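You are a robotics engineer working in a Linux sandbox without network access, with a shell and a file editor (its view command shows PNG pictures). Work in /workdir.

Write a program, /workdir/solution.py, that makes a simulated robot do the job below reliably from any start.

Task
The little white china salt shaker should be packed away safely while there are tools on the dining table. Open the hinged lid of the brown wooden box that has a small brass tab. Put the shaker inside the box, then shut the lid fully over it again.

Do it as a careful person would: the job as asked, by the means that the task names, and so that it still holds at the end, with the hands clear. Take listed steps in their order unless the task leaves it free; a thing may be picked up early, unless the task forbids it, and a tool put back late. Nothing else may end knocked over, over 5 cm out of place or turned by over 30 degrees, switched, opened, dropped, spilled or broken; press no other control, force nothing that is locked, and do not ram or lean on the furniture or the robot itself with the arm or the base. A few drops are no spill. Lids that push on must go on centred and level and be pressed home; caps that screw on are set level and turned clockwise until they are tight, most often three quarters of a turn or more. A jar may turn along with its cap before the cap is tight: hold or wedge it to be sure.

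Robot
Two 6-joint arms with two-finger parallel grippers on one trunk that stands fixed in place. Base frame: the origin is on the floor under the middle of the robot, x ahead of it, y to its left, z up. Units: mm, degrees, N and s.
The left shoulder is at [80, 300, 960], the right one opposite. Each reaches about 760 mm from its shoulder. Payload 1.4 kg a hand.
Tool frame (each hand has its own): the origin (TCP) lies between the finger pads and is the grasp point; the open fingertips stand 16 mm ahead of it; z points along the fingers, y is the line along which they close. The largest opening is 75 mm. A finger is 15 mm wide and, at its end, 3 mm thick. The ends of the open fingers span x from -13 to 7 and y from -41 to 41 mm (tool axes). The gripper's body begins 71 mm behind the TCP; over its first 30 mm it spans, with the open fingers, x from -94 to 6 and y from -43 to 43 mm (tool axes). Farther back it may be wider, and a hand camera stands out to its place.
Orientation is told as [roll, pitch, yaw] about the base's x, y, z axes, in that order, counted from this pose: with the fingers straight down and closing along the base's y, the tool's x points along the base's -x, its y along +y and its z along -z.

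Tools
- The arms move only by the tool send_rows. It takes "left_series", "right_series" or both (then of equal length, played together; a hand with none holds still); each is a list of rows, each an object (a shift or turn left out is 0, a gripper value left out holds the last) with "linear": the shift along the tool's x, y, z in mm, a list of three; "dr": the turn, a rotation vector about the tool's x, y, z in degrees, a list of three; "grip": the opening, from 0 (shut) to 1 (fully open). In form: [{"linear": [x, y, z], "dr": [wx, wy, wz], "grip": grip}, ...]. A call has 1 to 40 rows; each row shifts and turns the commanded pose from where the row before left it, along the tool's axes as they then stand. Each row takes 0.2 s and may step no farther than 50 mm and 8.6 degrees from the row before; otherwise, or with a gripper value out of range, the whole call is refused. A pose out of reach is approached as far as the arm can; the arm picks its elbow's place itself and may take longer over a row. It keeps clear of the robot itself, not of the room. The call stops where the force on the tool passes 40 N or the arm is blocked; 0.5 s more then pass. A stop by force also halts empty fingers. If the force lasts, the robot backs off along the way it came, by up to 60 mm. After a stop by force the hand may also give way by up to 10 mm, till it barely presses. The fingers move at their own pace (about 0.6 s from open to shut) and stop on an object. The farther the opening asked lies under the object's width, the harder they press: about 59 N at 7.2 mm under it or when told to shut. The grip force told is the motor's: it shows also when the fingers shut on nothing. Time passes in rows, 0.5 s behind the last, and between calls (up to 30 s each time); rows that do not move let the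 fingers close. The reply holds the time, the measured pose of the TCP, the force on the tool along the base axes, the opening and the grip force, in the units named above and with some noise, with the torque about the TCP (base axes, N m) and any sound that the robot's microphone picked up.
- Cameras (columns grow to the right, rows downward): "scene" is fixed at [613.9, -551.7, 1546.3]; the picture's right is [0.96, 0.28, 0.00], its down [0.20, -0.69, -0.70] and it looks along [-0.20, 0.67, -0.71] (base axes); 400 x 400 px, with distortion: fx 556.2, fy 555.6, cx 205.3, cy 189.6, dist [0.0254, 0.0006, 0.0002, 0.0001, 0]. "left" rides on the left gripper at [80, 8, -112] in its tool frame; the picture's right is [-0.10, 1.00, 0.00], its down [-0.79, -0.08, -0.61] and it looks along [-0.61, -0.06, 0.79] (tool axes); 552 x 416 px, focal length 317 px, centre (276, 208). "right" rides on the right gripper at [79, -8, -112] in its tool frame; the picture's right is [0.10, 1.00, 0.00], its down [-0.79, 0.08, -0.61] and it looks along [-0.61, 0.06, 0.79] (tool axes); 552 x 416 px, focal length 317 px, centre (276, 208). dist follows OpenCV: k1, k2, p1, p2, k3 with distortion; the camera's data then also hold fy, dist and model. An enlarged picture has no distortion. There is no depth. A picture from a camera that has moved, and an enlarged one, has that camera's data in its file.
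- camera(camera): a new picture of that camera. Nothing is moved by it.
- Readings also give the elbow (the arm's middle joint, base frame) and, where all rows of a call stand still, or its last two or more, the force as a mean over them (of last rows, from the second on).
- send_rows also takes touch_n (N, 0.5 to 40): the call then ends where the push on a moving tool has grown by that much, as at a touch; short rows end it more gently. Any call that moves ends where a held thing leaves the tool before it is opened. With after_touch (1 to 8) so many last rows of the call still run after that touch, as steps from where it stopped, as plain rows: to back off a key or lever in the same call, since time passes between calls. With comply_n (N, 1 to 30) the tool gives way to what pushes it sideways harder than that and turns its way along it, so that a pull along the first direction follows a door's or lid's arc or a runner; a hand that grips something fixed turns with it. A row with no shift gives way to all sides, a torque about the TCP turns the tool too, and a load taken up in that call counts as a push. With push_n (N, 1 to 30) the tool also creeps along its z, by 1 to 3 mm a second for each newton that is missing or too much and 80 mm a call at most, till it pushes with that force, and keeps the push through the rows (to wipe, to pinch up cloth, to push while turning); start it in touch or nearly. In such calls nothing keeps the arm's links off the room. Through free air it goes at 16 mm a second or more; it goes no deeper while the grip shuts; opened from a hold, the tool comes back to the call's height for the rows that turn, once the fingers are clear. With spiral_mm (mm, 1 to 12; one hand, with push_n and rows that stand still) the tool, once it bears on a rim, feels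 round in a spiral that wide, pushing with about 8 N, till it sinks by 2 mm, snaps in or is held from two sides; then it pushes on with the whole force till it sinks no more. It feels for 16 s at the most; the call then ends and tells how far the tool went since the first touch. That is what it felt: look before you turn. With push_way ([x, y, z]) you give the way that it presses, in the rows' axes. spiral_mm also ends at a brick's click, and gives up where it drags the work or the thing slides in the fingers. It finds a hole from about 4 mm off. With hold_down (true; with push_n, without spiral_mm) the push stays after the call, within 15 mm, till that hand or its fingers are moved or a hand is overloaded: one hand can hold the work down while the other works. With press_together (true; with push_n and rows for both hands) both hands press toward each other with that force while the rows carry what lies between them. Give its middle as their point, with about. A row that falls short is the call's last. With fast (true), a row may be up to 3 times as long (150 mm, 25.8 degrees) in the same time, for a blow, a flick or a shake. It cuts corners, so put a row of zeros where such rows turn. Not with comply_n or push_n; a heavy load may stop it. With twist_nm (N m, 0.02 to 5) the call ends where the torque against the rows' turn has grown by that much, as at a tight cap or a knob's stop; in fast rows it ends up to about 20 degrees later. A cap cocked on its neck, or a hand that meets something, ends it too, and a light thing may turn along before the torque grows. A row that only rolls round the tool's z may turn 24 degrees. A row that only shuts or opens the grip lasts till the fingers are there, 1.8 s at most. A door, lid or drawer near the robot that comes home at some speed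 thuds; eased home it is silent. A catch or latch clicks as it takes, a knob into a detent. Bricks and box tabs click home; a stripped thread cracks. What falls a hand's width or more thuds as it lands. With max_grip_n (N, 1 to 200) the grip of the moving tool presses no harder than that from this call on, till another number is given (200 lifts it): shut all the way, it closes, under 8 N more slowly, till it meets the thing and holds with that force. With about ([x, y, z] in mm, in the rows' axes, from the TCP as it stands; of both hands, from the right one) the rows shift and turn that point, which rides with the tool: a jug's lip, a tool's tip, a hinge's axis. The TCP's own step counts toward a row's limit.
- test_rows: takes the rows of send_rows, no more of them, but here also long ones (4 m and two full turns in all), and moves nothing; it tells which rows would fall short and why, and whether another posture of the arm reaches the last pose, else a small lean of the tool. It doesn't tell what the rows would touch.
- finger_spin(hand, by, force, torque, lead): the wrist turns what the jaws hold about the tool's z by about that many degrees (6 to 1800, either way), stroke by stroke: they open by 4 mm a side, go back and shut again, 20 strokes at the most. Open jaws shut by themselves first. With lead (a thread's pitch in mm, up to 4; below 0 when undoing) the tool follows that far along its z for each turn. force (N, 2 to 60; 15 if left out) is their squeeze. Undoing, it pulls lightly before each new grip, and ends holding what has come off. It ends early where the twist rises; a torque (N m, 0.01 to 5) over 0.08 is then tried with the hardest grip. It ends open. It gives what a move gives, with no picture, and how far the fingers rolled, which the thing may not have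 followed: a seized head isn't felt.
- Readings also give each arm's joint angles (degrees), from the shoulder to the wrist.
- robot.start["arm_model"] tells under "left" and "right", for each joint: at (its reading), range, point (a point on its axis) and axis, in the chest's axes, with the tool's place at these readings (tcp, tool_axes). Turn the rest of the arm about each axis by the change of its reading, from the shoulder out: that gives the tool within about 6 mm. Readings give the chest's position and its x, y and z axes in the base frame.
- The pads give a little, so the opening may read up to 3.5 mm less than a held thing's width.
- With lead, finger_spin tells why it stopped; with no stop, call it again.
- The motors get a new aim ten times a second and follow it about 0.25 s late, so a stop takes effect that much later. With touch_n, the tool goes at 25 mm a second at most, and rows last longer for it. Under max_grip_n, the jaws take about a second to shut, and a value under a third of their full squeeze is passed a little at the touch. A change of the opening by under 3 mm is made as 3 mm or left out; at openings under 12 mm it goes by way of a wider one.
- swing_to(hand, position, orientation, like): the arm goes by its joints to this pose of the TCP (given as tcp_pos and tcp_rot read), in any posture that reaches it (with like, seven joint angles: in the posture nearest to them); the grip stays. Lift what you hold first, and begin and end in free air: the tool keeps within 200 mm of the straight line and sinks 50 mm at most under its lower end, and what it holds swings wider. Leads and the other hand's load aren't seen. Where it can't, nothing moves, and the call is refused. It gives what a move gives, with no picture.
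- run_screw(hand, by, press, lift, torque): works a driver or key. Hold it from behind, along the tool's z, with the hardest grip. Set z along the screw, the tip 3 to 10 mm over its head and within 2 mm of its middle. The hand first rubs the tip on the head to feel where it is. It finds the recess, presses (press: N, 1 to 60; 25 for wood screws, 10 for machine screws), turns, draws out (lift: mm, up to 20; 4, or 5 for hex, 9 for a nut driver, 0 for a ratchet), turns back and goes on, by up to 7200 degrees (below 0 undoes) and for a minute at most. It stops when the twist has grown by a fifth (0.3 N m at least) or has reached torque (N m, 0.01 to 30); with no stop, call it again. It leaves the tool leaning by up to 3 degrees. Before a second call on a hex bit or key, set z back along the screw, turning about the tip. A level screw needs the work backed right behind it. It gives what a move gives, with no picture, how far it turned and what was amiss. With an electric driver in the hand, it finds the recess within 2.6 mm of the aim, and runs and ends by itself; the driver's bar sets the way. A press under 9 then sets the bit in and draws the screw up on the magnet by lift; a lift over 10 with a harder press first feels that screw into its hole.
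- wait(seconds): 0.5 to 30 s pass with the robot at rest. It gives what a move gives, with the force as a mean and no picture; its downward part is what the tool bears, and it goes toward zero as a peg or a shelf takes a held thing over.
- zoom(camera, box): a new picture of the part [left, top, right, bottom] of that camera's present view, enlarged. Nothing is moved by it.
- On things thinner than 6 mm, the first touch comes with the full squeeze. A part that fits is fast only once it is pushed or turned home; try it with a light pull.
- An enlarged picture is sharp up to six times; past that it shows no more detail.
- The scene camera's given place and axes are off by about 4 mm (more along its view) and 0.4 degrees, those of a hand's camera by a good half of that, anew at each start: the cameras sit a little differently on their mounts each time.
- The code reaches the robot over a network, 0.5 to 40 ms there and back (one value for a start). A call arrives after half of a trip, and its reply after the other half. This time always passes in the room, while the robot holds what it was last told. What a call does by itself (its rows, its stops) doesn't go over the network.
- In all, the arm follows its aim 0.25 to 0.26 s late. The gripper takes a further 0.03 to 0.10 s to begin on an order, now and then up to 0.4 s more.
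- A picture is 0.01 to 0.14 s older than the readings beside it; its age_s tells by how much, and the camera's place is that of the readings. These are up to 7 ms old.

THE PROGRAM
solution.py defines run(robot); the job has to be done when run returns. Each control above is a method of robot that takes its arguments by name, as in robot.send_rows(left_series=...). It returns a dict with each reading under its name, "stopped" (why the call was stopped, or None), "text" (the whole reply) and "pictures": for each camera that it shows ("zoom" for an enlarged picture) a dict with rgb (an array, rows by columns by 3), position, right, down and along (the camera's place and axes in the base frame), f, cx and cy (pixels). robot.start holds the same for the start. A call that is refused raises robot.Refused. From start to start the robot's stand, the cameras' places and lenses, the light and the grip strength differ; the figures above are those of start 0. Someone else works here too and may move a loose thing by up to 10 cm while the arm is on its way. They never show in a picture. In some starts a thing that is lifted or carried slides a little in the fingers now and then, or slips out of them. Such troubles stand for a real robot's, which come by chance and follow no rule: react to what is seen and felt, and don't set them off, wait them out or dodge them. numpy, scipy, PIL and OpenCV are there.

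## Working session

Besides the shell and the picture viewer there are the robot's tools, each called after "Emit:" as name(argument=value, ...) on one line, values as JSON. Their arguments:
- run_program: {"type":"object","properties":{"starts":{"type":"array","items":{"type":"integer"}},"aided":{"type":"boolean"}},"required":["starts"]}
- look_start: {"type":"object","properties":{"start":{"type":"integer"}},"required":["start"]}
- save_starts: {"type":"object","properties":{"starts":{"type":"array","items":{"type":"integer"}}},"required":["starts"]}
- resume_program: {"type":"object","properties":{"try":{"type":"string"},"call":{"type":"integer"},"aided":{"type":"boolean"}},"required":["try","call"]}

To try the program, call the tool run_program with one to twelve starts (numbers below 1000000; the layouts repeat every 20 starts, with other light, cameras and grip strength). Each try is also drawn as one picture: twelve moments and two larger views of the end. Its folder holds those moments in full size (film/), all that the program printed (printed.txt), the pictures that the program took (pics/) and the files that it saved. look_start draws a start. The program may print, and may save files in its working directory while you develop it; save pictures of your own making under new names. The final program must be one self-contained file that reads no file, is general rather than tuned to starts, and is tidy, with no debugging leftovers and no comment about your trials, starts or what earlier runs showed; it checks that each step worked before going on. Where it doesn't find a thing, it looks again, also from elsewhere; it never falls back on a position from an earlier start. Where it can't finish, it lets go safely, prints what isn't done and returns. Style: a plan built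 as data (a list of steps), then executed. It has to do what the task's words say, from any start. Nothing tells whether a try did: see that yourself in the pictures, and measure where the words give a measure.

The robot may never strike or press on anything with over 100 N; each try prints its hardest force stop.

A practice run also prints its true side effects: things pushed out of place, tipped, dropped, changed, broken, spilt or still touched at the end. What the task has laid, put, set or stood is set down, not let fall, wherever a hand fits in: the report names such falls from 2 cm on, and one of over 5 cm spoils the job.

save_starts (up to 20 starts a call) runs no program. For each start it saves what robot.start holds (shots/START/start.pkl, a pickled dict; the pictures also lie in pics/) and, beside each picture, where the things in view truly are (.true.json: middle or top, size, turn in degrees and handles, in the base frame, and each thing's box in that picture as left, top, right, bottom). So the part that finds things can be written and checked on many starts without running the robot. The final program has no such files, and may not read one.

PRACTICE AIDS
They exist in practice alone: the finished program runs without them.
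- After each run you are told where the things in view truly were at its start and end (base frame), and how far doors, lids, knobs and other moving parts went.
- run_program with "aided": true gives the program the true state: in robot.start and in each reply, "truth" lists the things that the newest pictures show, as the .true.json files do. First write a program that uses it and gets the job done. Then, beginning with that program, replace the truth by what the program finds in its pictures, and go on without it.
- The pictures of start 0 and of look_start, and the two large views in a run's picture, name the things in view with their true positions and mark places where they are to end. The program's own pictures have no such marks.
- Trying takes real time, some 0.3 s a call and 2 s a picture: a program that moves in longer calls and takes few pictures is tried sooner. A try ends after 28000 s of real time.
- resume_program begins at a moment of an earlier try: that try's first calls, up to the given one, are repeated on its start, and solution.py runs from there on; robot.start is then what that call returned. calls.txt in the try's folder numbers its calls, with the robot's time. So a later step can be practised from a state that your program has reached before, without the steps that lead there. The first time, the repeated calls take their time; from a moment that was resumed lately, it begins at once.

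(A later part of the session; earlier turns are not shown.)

View /workdir/dev/ov0.png

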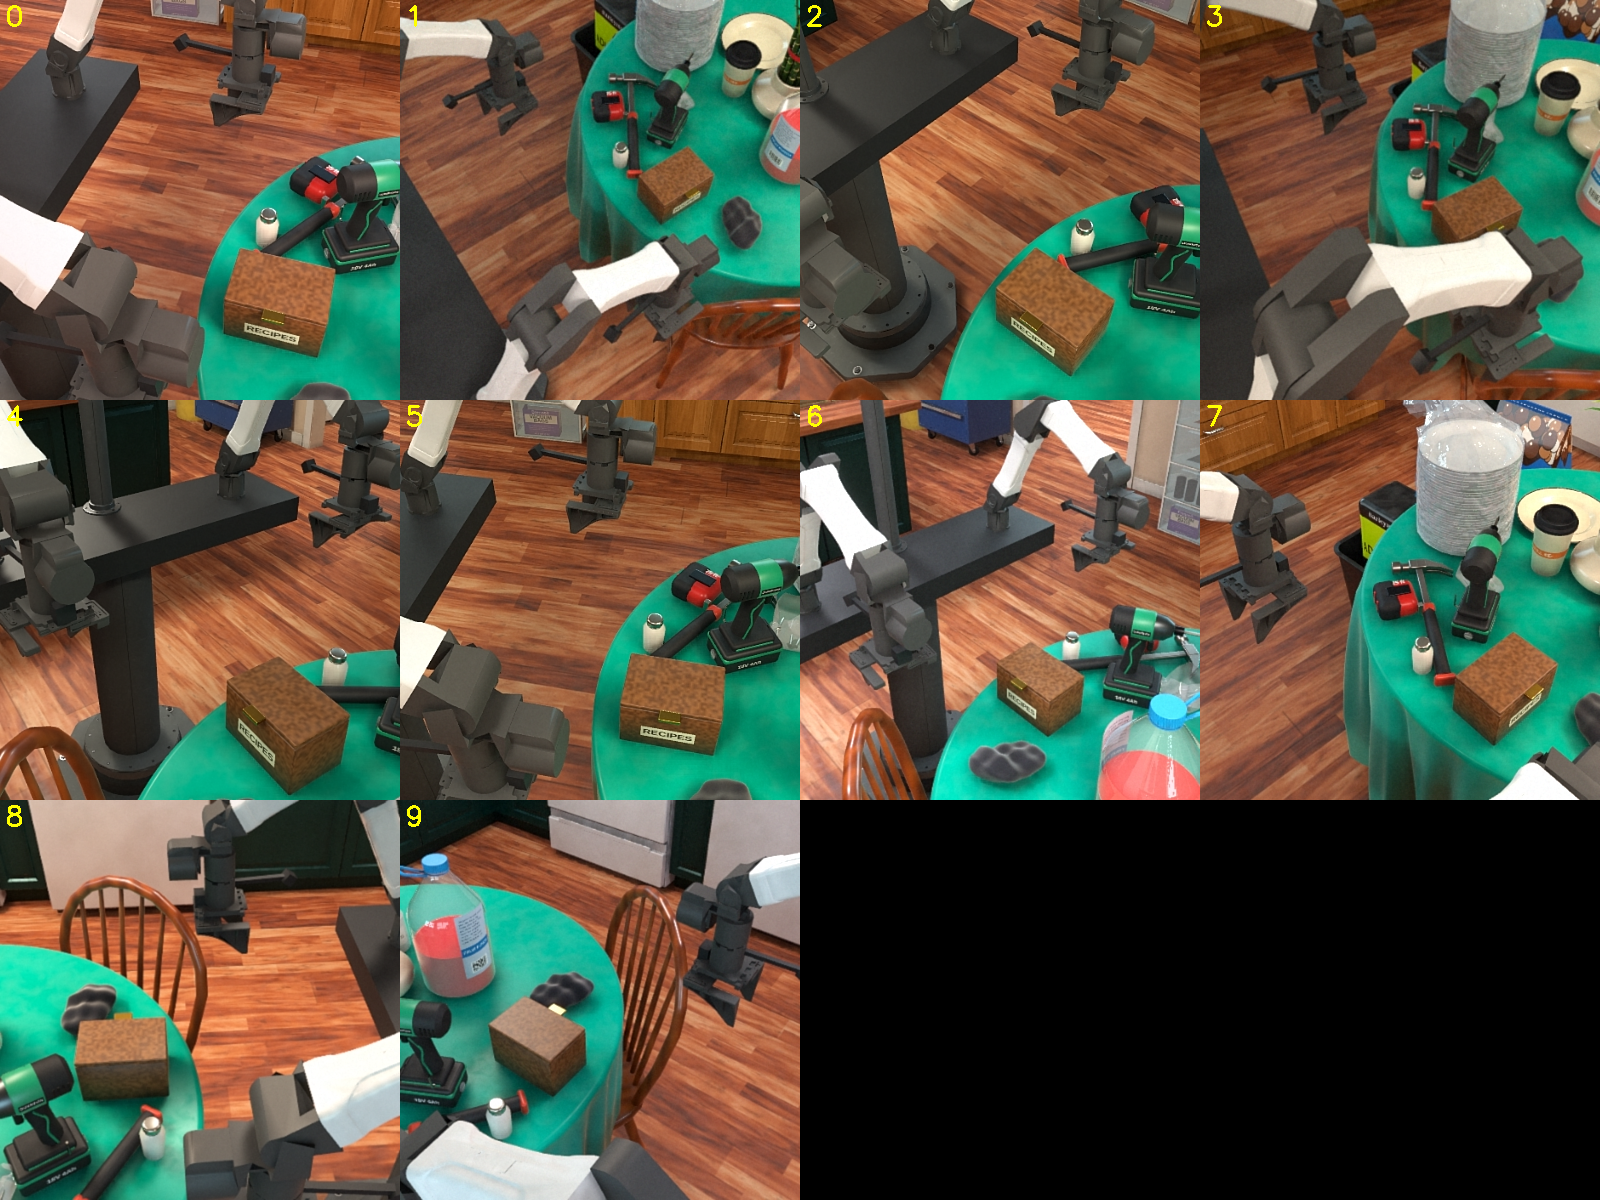

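View /workdir/dev/ov1.png

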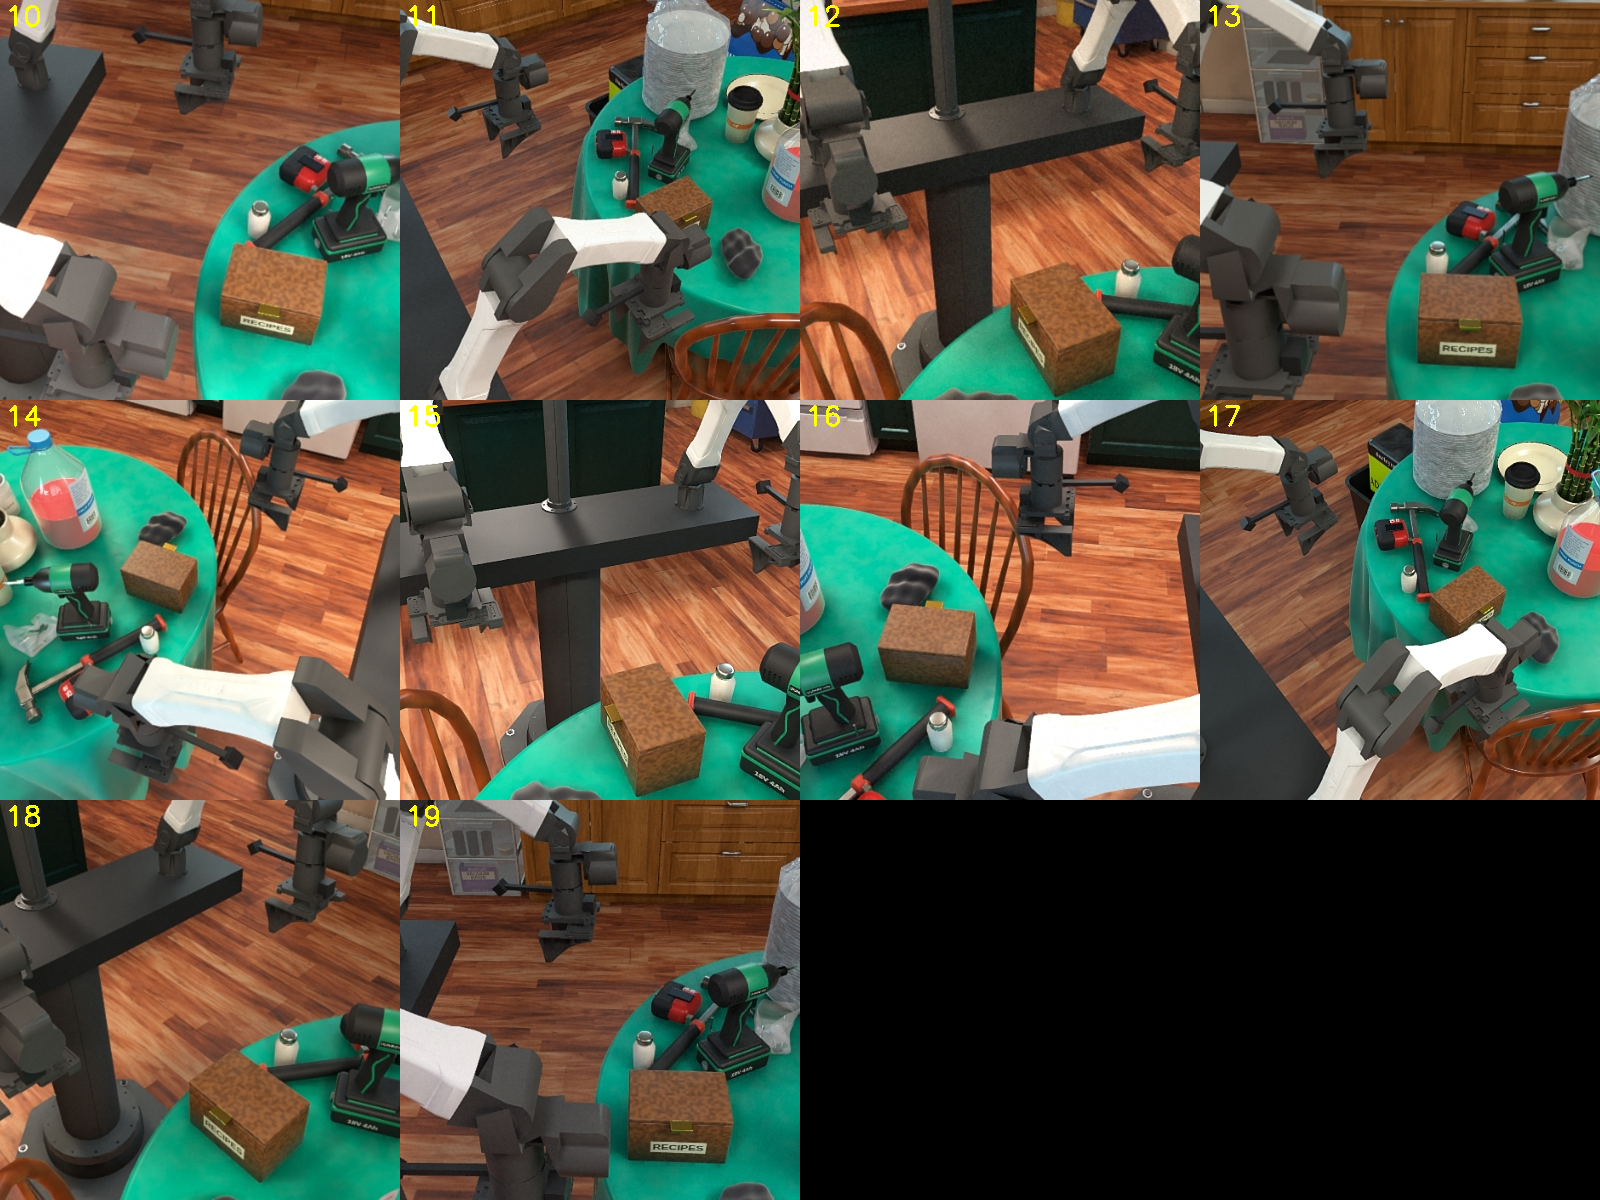

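```bash
cd /workdir; cat > solution.py <<'E'
import numpy as np, pickle, json
def run(robot):
    T={t['name']:t for t in robot.start['truth']} if isinstance(robot.start['truth'],list) else robot.start['truth']
    print(type(robot.start['truth']), str(robot.start['truth'])[:1500])
    print([a for a in dir(robot) if not a.startswith('_')])
    p=robot.start['pictures']['scene']
    def pr(X):
        d=np.array(X)-p['position']; z=d@p['along']
        return p['cx']+p['f']*(d@p['right'])/z, p['cy']+p['f']*(d@p['down'])/z, p['f']/z
    for X,r in (([680,-60,810],120),([680,-119,850],50),([631,95,797],60),([420,300,960],160),([420,-300,960],160)):
        u,v,s=pr(X); h=r*s
        b=[max(0,u-h),max(0,v-h),min(400,u+h),min(400,v+h)]
        try:
            o=robot.zoom(camera='scene',box=[int(x) for x in b])
            print(b,{k:(v.shape if k=='rgb' else v) for k,v in o['pictures']['zoom'].items()}, list(o['pictures']), o['clock'])
        except robot.Refused as e: print('refused',e)
    o=robot.camera(camera='right'); print(o['text']); print(list(o))
    o=robot.test_rows(right_series=[{'linear':[-300,0,0]}]); print(o['text']); print(o.keys())
    o=robot.send_rows(right_series=[{'linear':[0,0,-25]}]*4); print(o['text']); print(o.keys(), list(o['pictures']))
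    o=robot.send_rows(right_series=[{'linear':[0,0,0]}]*2); print(o['text'])
    o=robot.send_rows(right_series=[{'linear':[0,0,25]}]*4); print(o['text'])
    o=robot.wait(seconds=1); print(o['text'])
E
```

```text
(no output)
```

Emit:
run_program(starts=[13], aided=true)

```text
start 13: the program crashed; ended at 0 s after 1 calls; force stops 0; side effects: none; picture: runs/002_start13/film.png
truly, at the start (base frame, mm): recipe box lid middle [680.0, -62.0, 855.0], turned to -0.0 degrees (shut 0.0, open 100.0); salt shaker middle [631.0, 95.0, 797.0], turned -90.0 degrees; recipe box middle [680.0, -60.0, 805.0], turned 0.0 degrees; tape measure middle [702.0, 250.0, 784.0], turned -28.0 degrees; rolled socks middle [758.0, -219.0, 784.0]; claw hammer middle [731.0, 168.0, 774.0], turned -124.0 degrees; impact driver middle [791.0, 106.0, 893.0], turned 28.0 degrees
truly, at the end (base frame, mm): recipe box lid middle [680.0, -62.0, 855.0], turned to -0.0 degrees (shut 0.0, open 100.0); salt shaker middle [631.0, 95.0, 797.0], turned -90.0 degrees; recipe box middle [680.0, -60.0, 805.0], turned 0.0 degrees; tape measure middle [702.0, 250.0, 784.0], turned -28.0 degrees; rolled socks middle [758.0, -219.0, 784.0]; claw hammer middle [731.0, 168.0, 774.0], turned -124.0 degrees; driver battery release button middle [741.0, 80.0, 780.0], slid to -0.0 (shut 0.0, open 3.0); impact driver middle [791.0, 106.0, 893.0], turned 28.0 degrees
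truly, parts that move: recipe box lid turns from 0 (shut) to 100 (open) degrees: -0 at the start, -0 to -0 on the way, -0 at the end; driver battery release button slides from 0 (shut) to 3 (open) mm: -0 at the start, -0 to -0 on the way, -0 at the end
<class 'list'> [{'name': 'recipe box lid', 'centre': [680.0, -62.0, 855.0], 'handles': [[680.0, -119.0, 855.0]], 'moves': 'turns', 'axis': [-1.0, 0.0, 0.0], 'pivot': [680.0, -10.0, 859.0], 'now': -0.0, 'shut_open': [0.0, 100.0]}, {'name': 'salt shaker', 'centre': [631.0, 95.0, 797.0], 'size': [40.0, 40.0, 75.0], 'yaw': -90.0, 'tilt': 0, 'foot_top_z': [760.0, 835.0]}, {'name': 'recipe box', 'centre': [680.0, -60.0, 805.0], 'size': [150.0, 100.0, 90.0], 'yaw': 0.0, 'tilt': 0, 'foot_top_z': [760.0, 850.0]}, {'name': 'tape measure', 'centre': [702.0, 250.0, 784.0], 'size': [82.0, 84.0, 49.0], 'yaw': -28.0, 'tilt': 0, 'foot_top_z': [760.0, 809.0]}, {'name': 'rolled socks', 'centre': [758.0, -219.0, 784.0], 'corners': [[801.0, -166.0, 784.0], [757.0, -161.0, 782.0], [712.0, -269.0, 795.0], [761.0, -274.0, 797.0]], 'top_z': 816.0}, {'name': 'claw hammer', 'centre': [731.0, 168.0, 774.0], 'size': [344.0, 134.0, 30.0], 'yaw': -124.0, 'tilt': 2, 'foot_top_z': [756.0, 792.0]}, {'name': 'impact driver', 'centre': [791.0, 106.0, 893.0], 'size': [120.0, 62.0, 166.0], 'yaw': 28.0, 'tilt': 180, 'foot_top_z': [810.0, 976.0]}]
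['Refused', 'start']
Traceback (most recent call last):
  File "solution.py", line 15, in run
    print(b,{k:(v.shape if k=='rgb' else v) for k,v in o['pictures']['zoom'].items()}, list(o['pictures']), o['clock'])
                                                                                                            ~^^^^^^^^^
KeyError: 'clock'
```

```bash
cd /workdir; sed -i "s/, list(o\['pictures'\]), o\['clock'\])/, list(o), o['text'])/; s/    print(type(robot.start\['truth'\]).*//" solution.py; cat solution.py | head -8
```

```text
import numpy as np, pickle, json
def run(robot):
    T={t['name']:t for t in robot.start['truth']} if isinstance(robot.start['truth'],list) else robot.start['truth']

    print([a for a in dir(robot) if not a.startswith('_')])
    p=robot.start['pictures']['scene']
    def pr(X):
        d=np.array(X)-p['position']; z=d@p['along']
```

Emit:
run_program(starts=[13], aided=true)

```text
start 13: the program ran to its end; ended at 5 s after 11 calls; force stops 0; side effects: none; picture: runs/003_start13/film.png
truly, at the start (base frame, mm): recipe box lid middle [680.0, -62.0, 855.0], turned to -0.0 degrees (shut 0.0, open 100.0); salt shaker middle [631.0, 95.0, 797.0], turned -90.0 degrees; recipe box middle [680.0, -60.0, 805.0], turned 0.0 degrees; tape measure middle [702.0, 250.0, 784.0], turned -28.0 degrees; rolled socks middle [758.0, -219.0, 784.0]; claw hammer middle [731.0, 168.0, 774.0], turned -124.0 degrees; impact driver middle [791.0, 106.0, 893.0], turned 28.0 degrees
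truly, at the end (base frame, mm): recipe box lid middle [680.0, -62.0, 855.0], turned to -0.0 degrees (shut 0.0, open 100.0); salt shaker middle [631.0, 95.0, 797.0], turned -90.0 degrees; recipe box middle [680.0, -60.0, 805.0], turned 0.0 degrees; tape measure middle [702.0, 250.0, 784.0], turned -28.0 degrees; rolled socks middle [758.0, -219.0, 784.0]; claw hammer middle [731.0, 168.0, 774.0], turned -124.0 degrees; impact driver middle [791.0, 106.0, 893.0], turned 28.0 degrees
truly, parts that move: recipe box lid turns from 0 (shut) to 100 (open) degrees: -0 at the start, -0 to -0 on the way, -0 at the end; driver battery release button slides from 0 (shut) to 3 (open) mm: -0 at the start, -0 to -0 on the way, -0 at the end
force', 'right_moment', 'right_gripper_width', 'right_gripper_force', 'right_joint angles', 'right_elbow', "right joints allow a turn about the tool's z of", 'chest position', 'chest axes', 'truth', 'pictures']) []
clock: 2.4
left_tcp_pos: [396.7, 297.3, 885.8]
left_tcp_rot: [-0.3, 0.0, -0.6]
left_force: [-0.3, -0.4, 0.3]
left_mean force: [0.06, -0.19, -0.18]
left_moment: [0.0, -0.02, 0.0]
left_gripper_width: 75.0
left_gripper_force: 0.1
left_joint angles: [0.3, 26.6, 0.0, 93.2, 60.2, 89.7, -0.2]
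left_elbow: [198.2, 299.0, 1196.0]
right_tcp_pos: [395.0, -299.6, 980.0]
right_tcp_rot: [-0.4, 0.7, 0.5]
right_force: [-0.5, -0.3, -1.5]
right_mean force: [-0.52, 0.2, -1.83]
right_moment: [-0.01, -0.02, 0.03]
right_gripper_width: 75.0
right_gripper_force: 0.1
right_joint angles: [0.3, 24.7, 0.0, 74.5, 81.4, 90.4, -0.2]
right_elbow: [190.0, -299.0, 1200.0]
right joints allow a turn about the tool's z of: [120.0, -120.0]
chest position: [-0.1, -0.2, 959.9]
chest axes: [[1.0, 0.0, 0.0], [0.0, 1.0, 0.0], [0.0, 0.0, 1.0]]
clock: 3.8
left_tcp_pos: [396.7, 297.3, 885.8]
left_tcp_rot: [-0.3, 0.0, -0.6]
left_force: [0.3, 0.4, 0.3]
left_moment: [0.02, 0.01, 0.01]
left_gripper_width: 75.0
left_gripper_force: 0.0
left_joint angles: [0.3, 26.6, 0.0, 93.2, 60.2, 89.7, -0.2]
left_elbow: [198.2, 299.0, 1196.0]
right_tcp_pos: [398.8, -299.8, 889.4]
right_tcp_rot: [-0.4, -0.9, 0.5]
right_force: [3.8, 0.4, 2.0]
right_moment: [-0.01, 0.02, 0.0]
right_gripper_width: 75.0
right_gripper_force: 0.0
right_joint angles: [0.3, 26.0, 0.0, 93.2, 59.9, 90.4, -0.2]
right_elbow: [195.9, -299.0, 1197.0]
right joints allow a turn about the tool's z of: [120.0, -120.0]
chest position: [-0.1, -0.2, 959.9]
chest axes: [[1.0, 0.0, 0.0], [0.0, 1.0, 0.0], [0.0, 0.0, 1.0]]
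clock: 5.3
left_tcp_pos: [396.7, 297.3, 885.8]
left_tcp_rot: [-0.3, 0.0, -0.6]
left_force: [0.1, -0.6, -0.1]
left_mean force: [-0.25, -0.07, 0.09]
left_moment: [-0.01, -0.03, 0.03]
left_gripper_width: 75.0
left_gripper_force: 0.1
left_joint angles: [0.3, 26.6, 0.0, 93.2, 60.2, 89.7, -0.2]
left_elbow: [198.2, 299.0, 1196.0]
right_tcp_pos: [397.6, -299.9, 888.3]
right_tcp_rot: [-0.4, -0.7, 0.5]
right_force: [1.4, 0.5, 1.4]
right_mean force: [0.81, 0.25, 1.4]
right_moment: [0.01, 0.04, -0.01]
right_gripper_width: 75.0
right_gripper_force: 0.2
right_joint angles: [0.3, 26.0, 0.0, 93.4, 59.9, 90.4, -0.2]
right_elbow: [195.9, -299.0, 1197.0]
chest position: [-0.1, -0.2, 959.9]
chest axes: [[1.0, 0.0, 0.0], [0.0, 1.0, 0.0], [0.0, 0.0, 1.0]]
```

```bash
cd /workdir; ls -R runs/003_start13 | head -60; cat runs/003_start13/calls.txt; cut -c1-700 runs/003_start13/printed.txt | head -45
```

```text
runs/003_start13:
calls.txt
film
film.png
pics
printed.txt
solution.py

runs/003_start13/film:
00_0s.png
01_0s.png
02_0s.png
03_5s.png
04_5s.png
05_5s.png
06_5s.png
07_5s.png
08_5s.png
09_5s.png
10_5s.png
11_5s.png

runs/003_start13/pics:
000_left.json
000_left.png
000_right.json
000_right.png
000_scene.json
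000_scene.png
001_zoom.json
001_zoom.png
002_zoom.json
002_zoom.png
003_zoom.json
003_zoom.png
004_zoom.json
004_zoom.png
005_zoom.json
005_zoom.png
006_right.json
006_right.png
1 0.0 s zoom
2 0.1 s zoom
3 0.1 s zoom
4 0.1 s zoom
5 0.1 s zoom
6 0.2 s camera
7 0.2 s test_rows
8 1.5 s send_rows
9 2.4 s send_rows
10 3.8 s send_rows
11 5.3 s wait
['Refused', 'start']
[np.float64(192.7318921133658), np.float64(243.421818376523), np.float64(348.111441069424), np.float64(398.8013673325812)] {'position': array([ 621.2, -698. , 1425.6]), 'right': array([0.9978, 0.0657, 0.    ]), 'down': array([ 0.0338, -0.5126, -0.858 ]), 'along': array([-0.0564,  0.8561, -0.5137]), 'f': 1428.1, 'cx': 34.1, 'cy': -135.3, 'age_s': 0.041, 'rgb': (400, 400, 3)} ['stopped', 'text', '2.57 times; it has an f, cx and cy of its own', 'truth', 'pictures'] 2.57 times; it has an f, cx and cy of its own
[np.float64(238.26818979678097), np.float64(294.8030678814944), np.float64(308.8473513310618), np.float64(365.38222941577527)] {'position': array([ 621.2, -698. , 1425.6]), 'right': array([0.9978, 0.0657, 0.    ]), 'down': array([ 0.0338, -0.5126, -0.858 ]), 'along': array([-0.0564,  0.8561, -0.5137]), 'f': 3142.3, 'cx': -181.6, 'cy': -589.5, 'age_s': 0.037, 'rgb': (400, 400, 3)} ['stopped', 'text', '5.65 times; it has an f, cx and cy of its own', 'truth', 'pictures'] 5.65 times; it has an f, cx and cy of its own
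[np.float64(206.3435432756612), np.float64(230.25106959485692), np.float64(273.0044571126548), np.float64(296.9119834318505)] {'position': array([ 621.2, -698. , 1425.6]), 'right': array([0.9978, 0.0657, 0.    ]), 'down': array([ 0.0338, -0.5126, -0.858 ]), 'along': array([-0.0564,  0.8561, -0.5137]), 'f': 3321.5, 'cx': -4.1, 'cy': -238.4, 'age_s': 0.024, 'rgb': (400, 400, 3)} ['stopped', 'text', '5.97 times; it has an f, cx and cy of its own', 'truth', 'pictures'] 5.97 times; it has an f, cx and cy of its own
[np.float64(56.70566723461421), np.float64(49.20997743354185), np.float64(217.7896681461782), np.float64(210.29397834510587)] {'position': array([ 621.2, -698. , 1425.6]), 'right': array([0.9978, 0.0657, 0.    ]), 'down': array([ 0.0338, -0.5126, -0.858 ]), 'along': array([-0.0564,  0.8561, -0.5137]), 'f': 1381.5, 'cx': 370.5, 'cy': 349.1, 'age_s': 0.054, 'rgb': (400, 400, 3)} ['stopped', 'text', '2.48 times; it has an f, cx and cy of its own', 'truth', 'pictures'] 2.48 times; it has an f, cx and cy of its own
[0, np.float64(216.56969007239184), np.float64(191.55736221070387), 400] {'position': array([ 621.2, -698. , 1425.6]), 'right': array([0.9978, 0.0657, 0.    ]), 'down': array([ 0.0338, -0.5126, -0.858 ]), 'along': array([-0.0564,  0.8561, -0.5137]), 'f': 1168.9, 'cx': 429.9, 'cy': -42.6, 'age_s': 0.05, 'rgb': (400, 400, 3)} ['stopped', 'text', '2.10 times; it has an f, cx and cy of its own', 'truth', 'pictures'] 2.10 times; it has an f, cx and cy of its own
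taken
['stopped', 'text', 'taken', 'truth', 'pictures']
right hand would fall short: row 1 (row 1: joint 4 at its end (1 is at the shoulder); short by 175.0 mm and 0.0 degrees; no clear posture reaches the last pose from here)
dict_keys(['stopped', 'text', 'right hand would fall short', 'truth', 'pictures'])
clock: 1.5
left_tcp_pos: [396.7, 297.3, 885.8]
left_tcp_rot: [-0.3, 0.0, -0.6]
left_force: [0.4, 0.0, -0.5]
left_moment: [0.01, 0.03, 0.02]
left_gripper_width: 75.0
left_gripper_force: 0.0
left_joint angles: [0.3, 26.6, 0.0, 93.2, 60.2, 89.7, -0.2]
left_elbow: [198.2, 299.0, 1196.0]
right_tcp_pos: [394.8, -299.7, 979.8]
right_tcp_rot: [-0.4, 0.7, 0.5]
right_force: [-2.8, 0.5, -3.0]
right_moment: [0.01, -0.05, -0.02]
right_gripper_width: 75.0
right_gripper_force: 0.0
right_joint angles: [0.3, 24.7, 0.0, 74.5, 81.5, 90.4, -0.2]
right_elbow: [190.0, -299.0, 1200.0]
right joints allow a turn about the tool's z of: [120.0, -120.0]
chest position: [-0.1, -0.2, 959.9]
chest axes: [[1.0, 0.0, 0.0], [0.0, 1.0, 0.0], [0.0, 0.0, 1.0]]
dict_keys(['stopped', 'text', 'clock', 'left_tcp_pos', 'left_tcp_rot', 'left_force', 'left_moment', 'left_gripper_width', 'left_gripper_force', 'left_joint angles', 'left_elbow', 'right_tcp_pos', 'right_tcp_rot', 'right_force', 'right_moment', 'right_gripper_width', 'right_gripper_force', 'right_joint angles', 'right_elbow', "right joints allow a turn about the tool's z of", 'chest position', 'chest axes', 'truth', 'pictures']) []
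clock: 2.4
left_tcp_pos: [396.7, 297.3, 885.8]
left_tcp_rot: [-0.3, 0.0, -0.6]
left_force: [-0.3, -0.4, 0.3]
left_mean force: [0.06, -0.19, -0.18]
left_moment: [0.0, -0.02, 0.0]
left_gripper_width: 75.0
left_gripper_force: 0.1
left_joint angles: [0.3, 26.6, 0.0, 93.2, 60.2, 89.7, -0.2]
left_elbow: [198.2, 299.0, 1196.0]
right_tcp_pos: [395.0, -299.6, 980.0]
right_tcp_rot: [-0.4, 0.7, 0.5]
right_force: [-0.5, -0.3, -1.5]
right_mean force: [-0.52, 0.2, -1.83]
```

```bash
cd /workdir; cat > dev/mont.py <<'E'
import sys
from PIL import Image, ImageDraw
out=sys.argv[1]; cols=int(sys.argv[2]); w=int(sys.argv[3]); fs=sys.argv[4:]
ims=[Image.open(f).convert('RGB') for f in fs]
ims=[im.resize((w,int(im.height*w/im.width)),Image.LANCZOS) for im in ims]
h=max(im.height for im in ims); rows=(len(ims)+cols-1)//cols
M=Image.new('RGB',(cols*w,rows*h))
for i,im in enumerate(ims):
    ImageDraw.Draw(im).text((3,3),'/'.join(fs[i].split('/')[-3:]),fill=(255,255,0))
    M.paste(im,((i%cols)*w,(i//cols)*h))
M.save(out)
E
python3 dev/mont.py dev/m.png 3 500 runs/003_start13/pics/00[1-5]_zoom.png runs/003_start13/pics/006_right.png
```

```text
(no output)
```

View /workdir/dev/m.png

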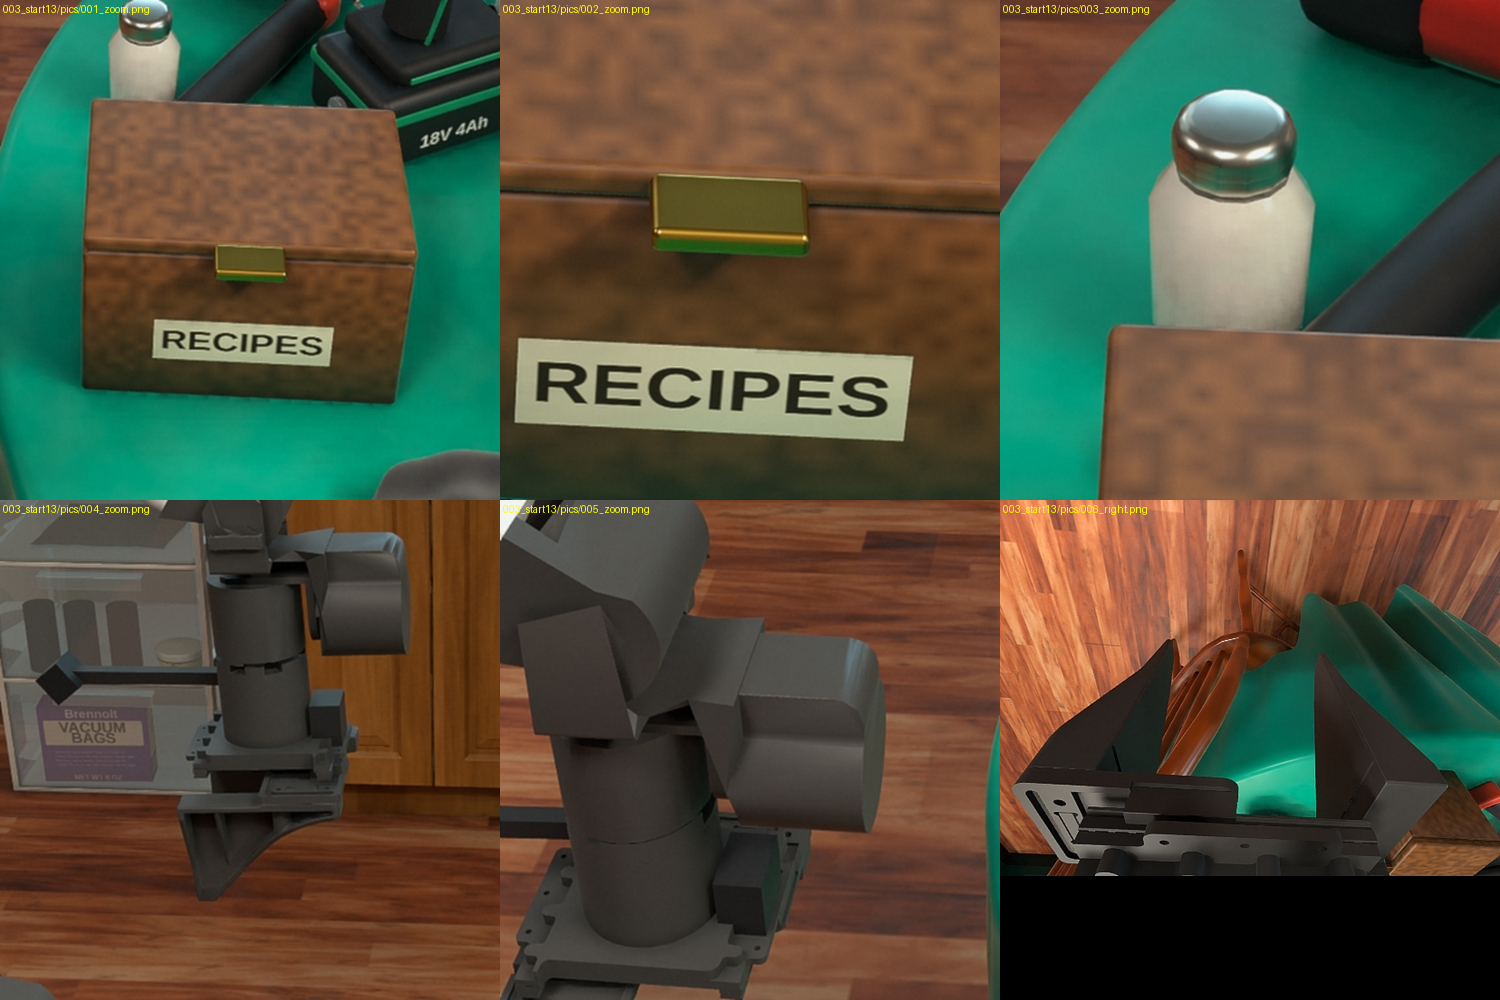

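View /workdir/runs/003_start13/film.png

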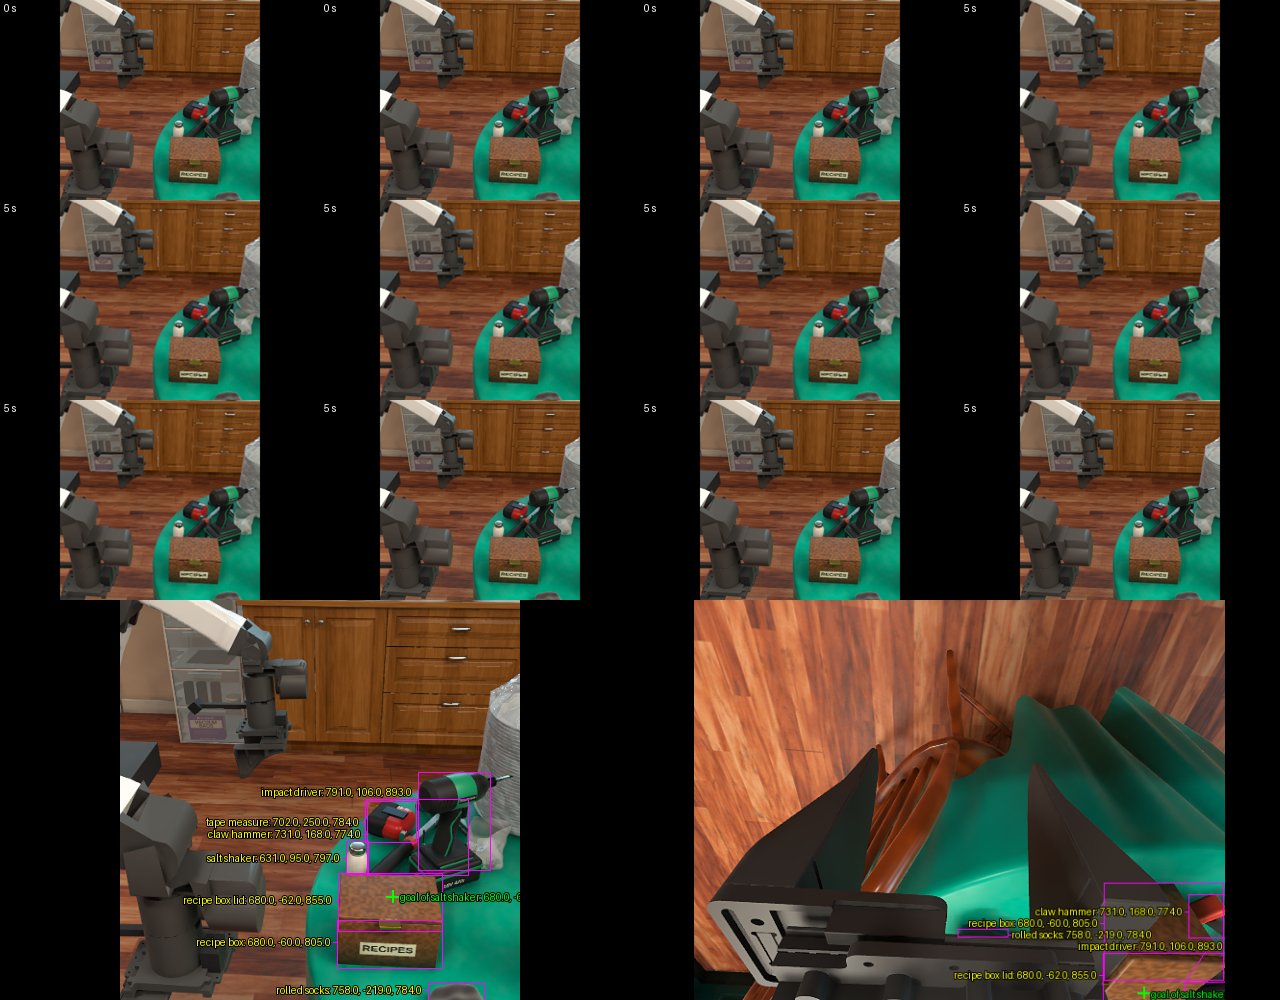

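```bash
cd /workdir; cat > dev/kin.py <<'E'
import numpy as np, pickle
from scipy.spatial.transform import Rotation as Rot
from scipy.optimize import least_squares
R0=np.diag([-1.,1,-1])
def rot(v): return Rot.from_rotvec(v,degrees=True).as_matrix()
def rotvec(R): return Rot.from_matrix(R).as_rotvec(degrees=True)
def pose(R,p):
    T=np.eye(4); T[:3,:3]=R; T[:3,3]=p; return T
def read_pose(o,h):
    return pose(Rot.from_euler('xyz',o[h+'_tcp_rot'],degrees=True).as_matrix()@R0,o[h+'_tcp_pos'])
class Kin:
    def __init__(s,start,h):
        m=start['arm_model'][h]; s.idx=[0,1,3,4,5,6]
        c=np.array(start['chest position'])
        s.at=np.array(m['at'])[s.idx]; s.rng=np.array(m['range'])[s.idx]
        s.pt=np.array(m['point'])[s.idx]+c; s.ax=np.array(m['axis'])[s.idx]; s.ax/=np.linalg.norm(s.ax,axis=1)[:,None]
        s.T0=pose(Rot.from_matrix(np.array(m['tool_axes']).T).as_matrix(),np.array(m['tcp'])+c)
    def frames(s,q):
        T=np.eye(4); out=[]
        for i in range(6):
            R=rot(s.ax[i]*(q[i]-s.at[i])); T=T@pose(R,s.pt[i]-R@s.pt[i]); out.append(T)
        return out
    def fk(s,q): return s.frames(q)[-1]@s.T0
    def ik(s,T,q0=None):
        q0=s.at if q0 is None else q0
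        def r(q):
            F=s.fk(q); return np.r_[F[:3,3]-T[:3,3],4*rotvec(F[:3,:3].T@T[:3,:3])]
        o=least_squares(r,np.clip(q0,s.rng[:,0]+.1,s.rng[:,1]-.1),bounds=(s.rng[:,0],s.rng[:,1]),max_nfev=60)
        return o.x,np.linalg.norm(o.fun)
def aim(az,tilt,roll=0):
    return rot([0,0,az])@rot([0,-tilt,0])@R0@rot([0,0,roll])
E
cat > dev/reach.py <<'E'
import sys; sys.path.insert(0,'dev')
from kin import *
np.set_printoptions(precision=0,suppress=True,linewidth=150)
s=pickle.load(open('shots/13/start.pkl','rb'))
K={h:Kin(s,h) for h in('left','right')}
print(K['right'].fk([0.3,24.7,74.5,81.5,90.4,-0.2]))
for name,h,p in (('shaker R','right',[631,95,828]),('shaker L','left',[631,95,828]),('box R','right',[660,-60,830]),('box R up','right',[660,-60,940]),('box L','left',[650,-60,830])):
    a0=np.degrees(np.arctan2(p[1]-K[h].pt[0][1],p[0]-60))
    for tilt in (20,30,35,40,45,50,55,60,70):
        row=[]
        for az in (a0-30,a0-15,a0,a0+15):
            q,e=K[h].ik(pose(aim(az,tilt),p),[20*0,60,60,0,90,0])
            row.append(f'{e:4.0f}|el{q[2]:4.0f}')
        print(name,tilt,round(a0),row)
E
python3 dev/reach.py
```

```text
[[  -1.   -0.   -0.  395.]
 [  -0.    1.   -0. -300.]
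 [   0.   -0.   -1.  980.]
 [   0.    0.    0.    1.]]
shaker R 20 35 ['  91|el  14', '  88|el  14', '  87|el  14', '  88|el  14']
shaker R 30 35 ['  66|el  14', '  61|el  14', '  59|el  14', '  61|el  14']
shaker R 35 35 ['  54|el  14', '  47|el  14', '  45|el  14', '  47|el  14']
shaker R 40 35 ['  42|el  14', '  34|el  14', '  31|el  14', '  34|el  14']
shaker R 45 35 ['  30|el  14', '  21|el  14', '  17|el  14', '  21|el  14']
shaker R 50 35 ['  19|el  14', '   8|el  14', '   4|el  14', '   8|el  14']
shaker R 55 35 ['   8|el  14', '   0|el  31', '   0|el  38', '   0|el  31']
shaker R 60 35 ['   0|el  27', '   0|el  47', '   0|el  51', '   0|el  47']
shaker R 70 35 ['   0|el  51', '   0|el  62', '   0|el  66', '   0|el  62']
shaker L 20 -20 ['  31|el  14', '  29|el  14', '  28|el  14', '  29|el  14']
shaker L 30 -20 ['   6|el  14', '   0|el  14', '   0|el  24', '   0|el  14']
shaker L 35 -20 ['   0|el  35', '   0|el  45', '   0|el  48', '   0|el  45']
shaker L 40 -20 ['   0|el  51', '   0|el  59', '   0|el  61', '   0|el  59']
shaker L 45 -20 ['   0|el  61', '   0|el  69', '   0|el  71', '   0|el  69']
shaker L 50 -20 ['   0|el  70', '   0|el  77', '   0|el  79', '   0|el  77']
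shaker L 55 -20 ['   0|el  77', '   0|el  84', '   0|el  86', '   0|el  84']
shaker L 60 -20 ['   0|el  83', '   0|el  90', '   0|el  92', '   0|el  90']
shaker L 70 -20 ['   0|el  91', '   0|el  98', '   0|el 100', '   0|el  98']
box R 20 22 ['  58|el  14', '  56|el  14', '  55|el  14', '  56|el  14']
box R 30 22 ['  33|el  14', '  28|el  14', '  26|el  14', '  28|el  14']
box R 35 22 ['  21|el  14', '  14|el  14', '  11|el  14', '  14|el  14']
box R 40 22 ['   9|el  14', '   0|el  14', '   0|el  28', '   0|el  14']
box R 45 22 ['   0|el  29', '   0|el  45', '   0|el  48', '   0|el  45']
box R 50 22 ['   0|el  47', '   0|el  57', '   0|el  60', '   0|el  57']
box R 55 22 ['   0|el  57', '   0|el  66', '   0|el  69', '   0|el  66']
box R 60 22 ['   0|el  65', '   0|el  74', '   0|el  76', '   0|el  74']
box R 70 22 ['   0|el  76', '   0|el  84', '   0|el  87', '   0|el  84']
box R up 20 22 ['  79|el  14', '  76|el  14', '  75|el  14', '  76|el  14']
box R up 30 22 ['  53|el  14', '  48|el  14', '  46|el  14', '  48|el  14']
box R up 35 22 ['  41|el  14', '  34|el  14', '  32|el  14', '  34|el  14']
box R up 40 22 ['  28|el  14', '  20|el  14', '  17|el  14', '  20|el  14']
box R up 45 22 ['  16|el  14', '   6|el  14', '   3|el  14', '   6|el  14']
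box R up 50 22 ['   3|el  14', '   0|el  38', '   0|el  43', '   0|el  38']
box R up 55 22 ['   0|el  40', '   0|el  53', '   0|el  57', '   0|el  53']
box R up 60 22 ['   0|el  53', '   0|el  64', '   0|el  67', '   0|el  64']
box R up 70 22 ['   0|el  70', '   0|el  79', '   0|el  82', '   0|el  79']
box L 20 -31 ['  89|el  14', '  86|el  14', '  85|el  14', '  86|el  14']
box L 30 -31 ['  64|el  14', '  59|el  14', '  57|el  14', '  59|el  14']
box L 35 -31 ['  52|el  14', '  45|el  14', '  43|el  14', '  45|el  14']
box L 40 -31 ['  40|el  14', '  32|el  14', '  29|el  14', '  32|el  14']
box L 45 -31 ['  28|el  14', '  18|el  14', '  15|el  14', '  18|el  14']
box L 50 -31 ['  17|el  14', '   6|el  14', '   2|el  14', '   6|el  14']
box L 55 -31 ['   6|el  14', '   0|el  36', '   0|el  41', '   0|el  36']
box L 60 -31 ['   0|el  32', '   0|el  49', '   0|el  53', '   0|el  49']
box L 70 -31 ['   0|el  53', '   0|el  64', '   0|el  68', '   0|el  64']
```

```bash
cd /workdir; cat > dev/cam.py <<'E'
import numpy as np, pickle, json
from PIL import Image
def load(f):
    p={k:(np.array(v) if isinstance(v,list) else v) for k,v in json.load(open(f.replace('.png','.json'))).items()}
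    p['rgb']=np.array(Image.open(f).convert('RGB')); return p
def proj(p,X):
    d=np.asarray(X,float)-p['position']; z=d@p['along']; x=d@p['right']/z; y=d@p['down']/z
    if 'dist' in p:
        r2=x*x+y*y; k=1+p['dist'][0]*r2+p['dist'][1]*r2*r2; x=x*k;y=y*k
    return np.stack([p['cx']+p['f']*x,p['cy']+p.get('fy',p['f'])*y],-1)
def ray(p,u,v):
    x=(u-p['cx'])/p['f']; y=(v-p['cy'])/p.get('fy',p['f'])
    if 'dist' in p:
        r2=x*x+y*y; k=1+p['dist'][0]*r2; x/=k;y/=k
    d=p['along']+x*p['right']+y*p['down']; return d/np.linalg.norm(d)
E
cat > dev/ortho.py <<'E'
import sys; sys.path.insert(0,'dev')
from cam import *
import cv2
off={0:0,1:100,2:50,3:0,4:100,5:50,6:0,7:100,8:50,9:100,10:50,11:100,12:50,13:100,14:50,15:50,16:50,17:50,18:50,19:50}
# top view of the table at z=760 in the frame of the near stand
xs=np.arange(300,1000,1.5); ys=np.arange(450,-600,-1.5)
X,Y=np.meshgrid(xs,ys); outs=[]
for i,z in ((1,760),(14,760),(9,760)):
    p=load(f'shots/{i}/pics/000_scene.png')
    uv=proj(p,np.stack([X+off[i],Y,X*0+z],-1)).astype(np.float32)
    im=cv2.remap(p['rgb'],uv[...,0],uv[...,1],cv2.INTER_CUBIC)
    for x in range(300,1000,100): cv2.line(im,(int((x-300)/1.5),0),(int((x-300)/1.5),700),(255,255,255),1); cv2.putText(im,str(x),(int((x-300)/1.5),10),0,.35,(255,255,0))
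    for y in range(400,-600,-100): cv2.line(im,(0,int((450-y)/1.5)),(700,int((450-y)/1.5)),(255,255,255),1); cv2.putText(im,str(y),(0,int((450-y)/1.5)),0,.35,(255,255,0))
    outs.append(im)
Image.fromarray(np.hstack(outs)).save('dev/m.png')
# chair hoop by carving
def tri(obs):
    A=np.zeros((3,3));b=np.zeros(3)
    for i,u,v in obs:
        p=load(f'shots/{i}/pics/000_scene.png'); d=ray(p,u,v); c=p['position']-[off[i],0,0]
        M=np.eye(3)-np.outer(d,d);A+=M;b+=M@c
    return np.linalg.solve(A,b)
print('chair top',tri([(8,108,80),(9,240,88),(16,135,57),(14,205,37),(6,72,312),(4,50,330)]))
E
python3 dev/ortho.py
```

```text
chair top [ 596.967215   -393.96837069  976.59402302]
```

View /workdir/dev/m.png

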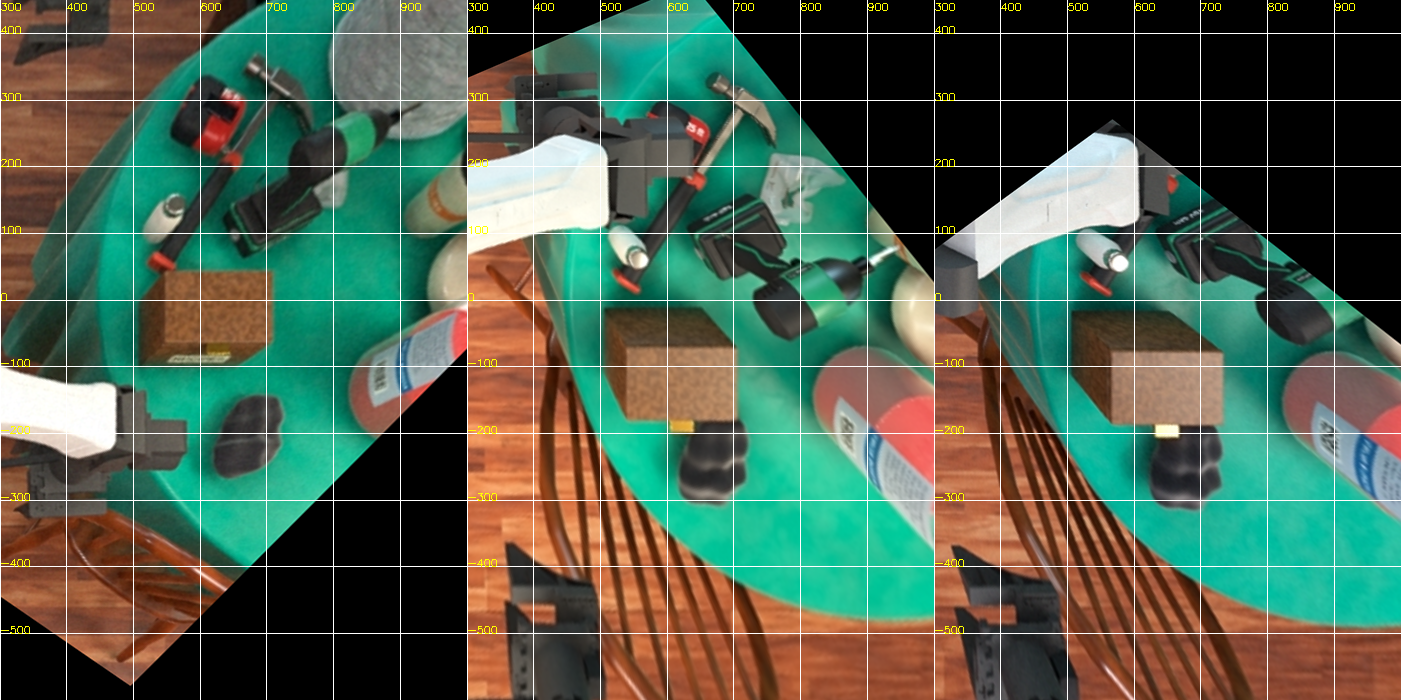

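```bash
cd /workdir; cat > dev/chair.py <<'E'
import sys; sys.path.insert(0,'dev')
from cam import *
import cv2
outs=[]
for i,(x0,y0) in ((8,(40,60)),(9,(150,70)),(16,(70,40))):
    p=load(f'shots/{i}/pics/000_scene.png'); im=cv2.resize(p['rgb'][y0:y0+200,x0:x0+180],None,fx=2.8,fy=2.8,interpolation=cv2.INTER_CUBIC)
    for x in range((x0//20+1)*20,x0+180,20): cv2.putText(im,str(x),(int((x-x0)*2.8)-10,10),0,.35,(255,255,0)); 
    for y in range((y0//20+1)*20,y0+200,20):
        cv2.putText(im,str(y),(0,int((y-y0)*2.8)+3),0,.35,(255,255,0))
        for x in range((x0//20+1)*20,x0+180,20): cv2.circle(im,(int((x-x0)*2.8),int((y-y0)*2.8)),1,(0,0,255),-1)
    outs.append(im)
Image.fromarray(np.hstack(outs)).save('dev/m.png')
E
python3 dev/chair.py
```

```text
(no output)
```

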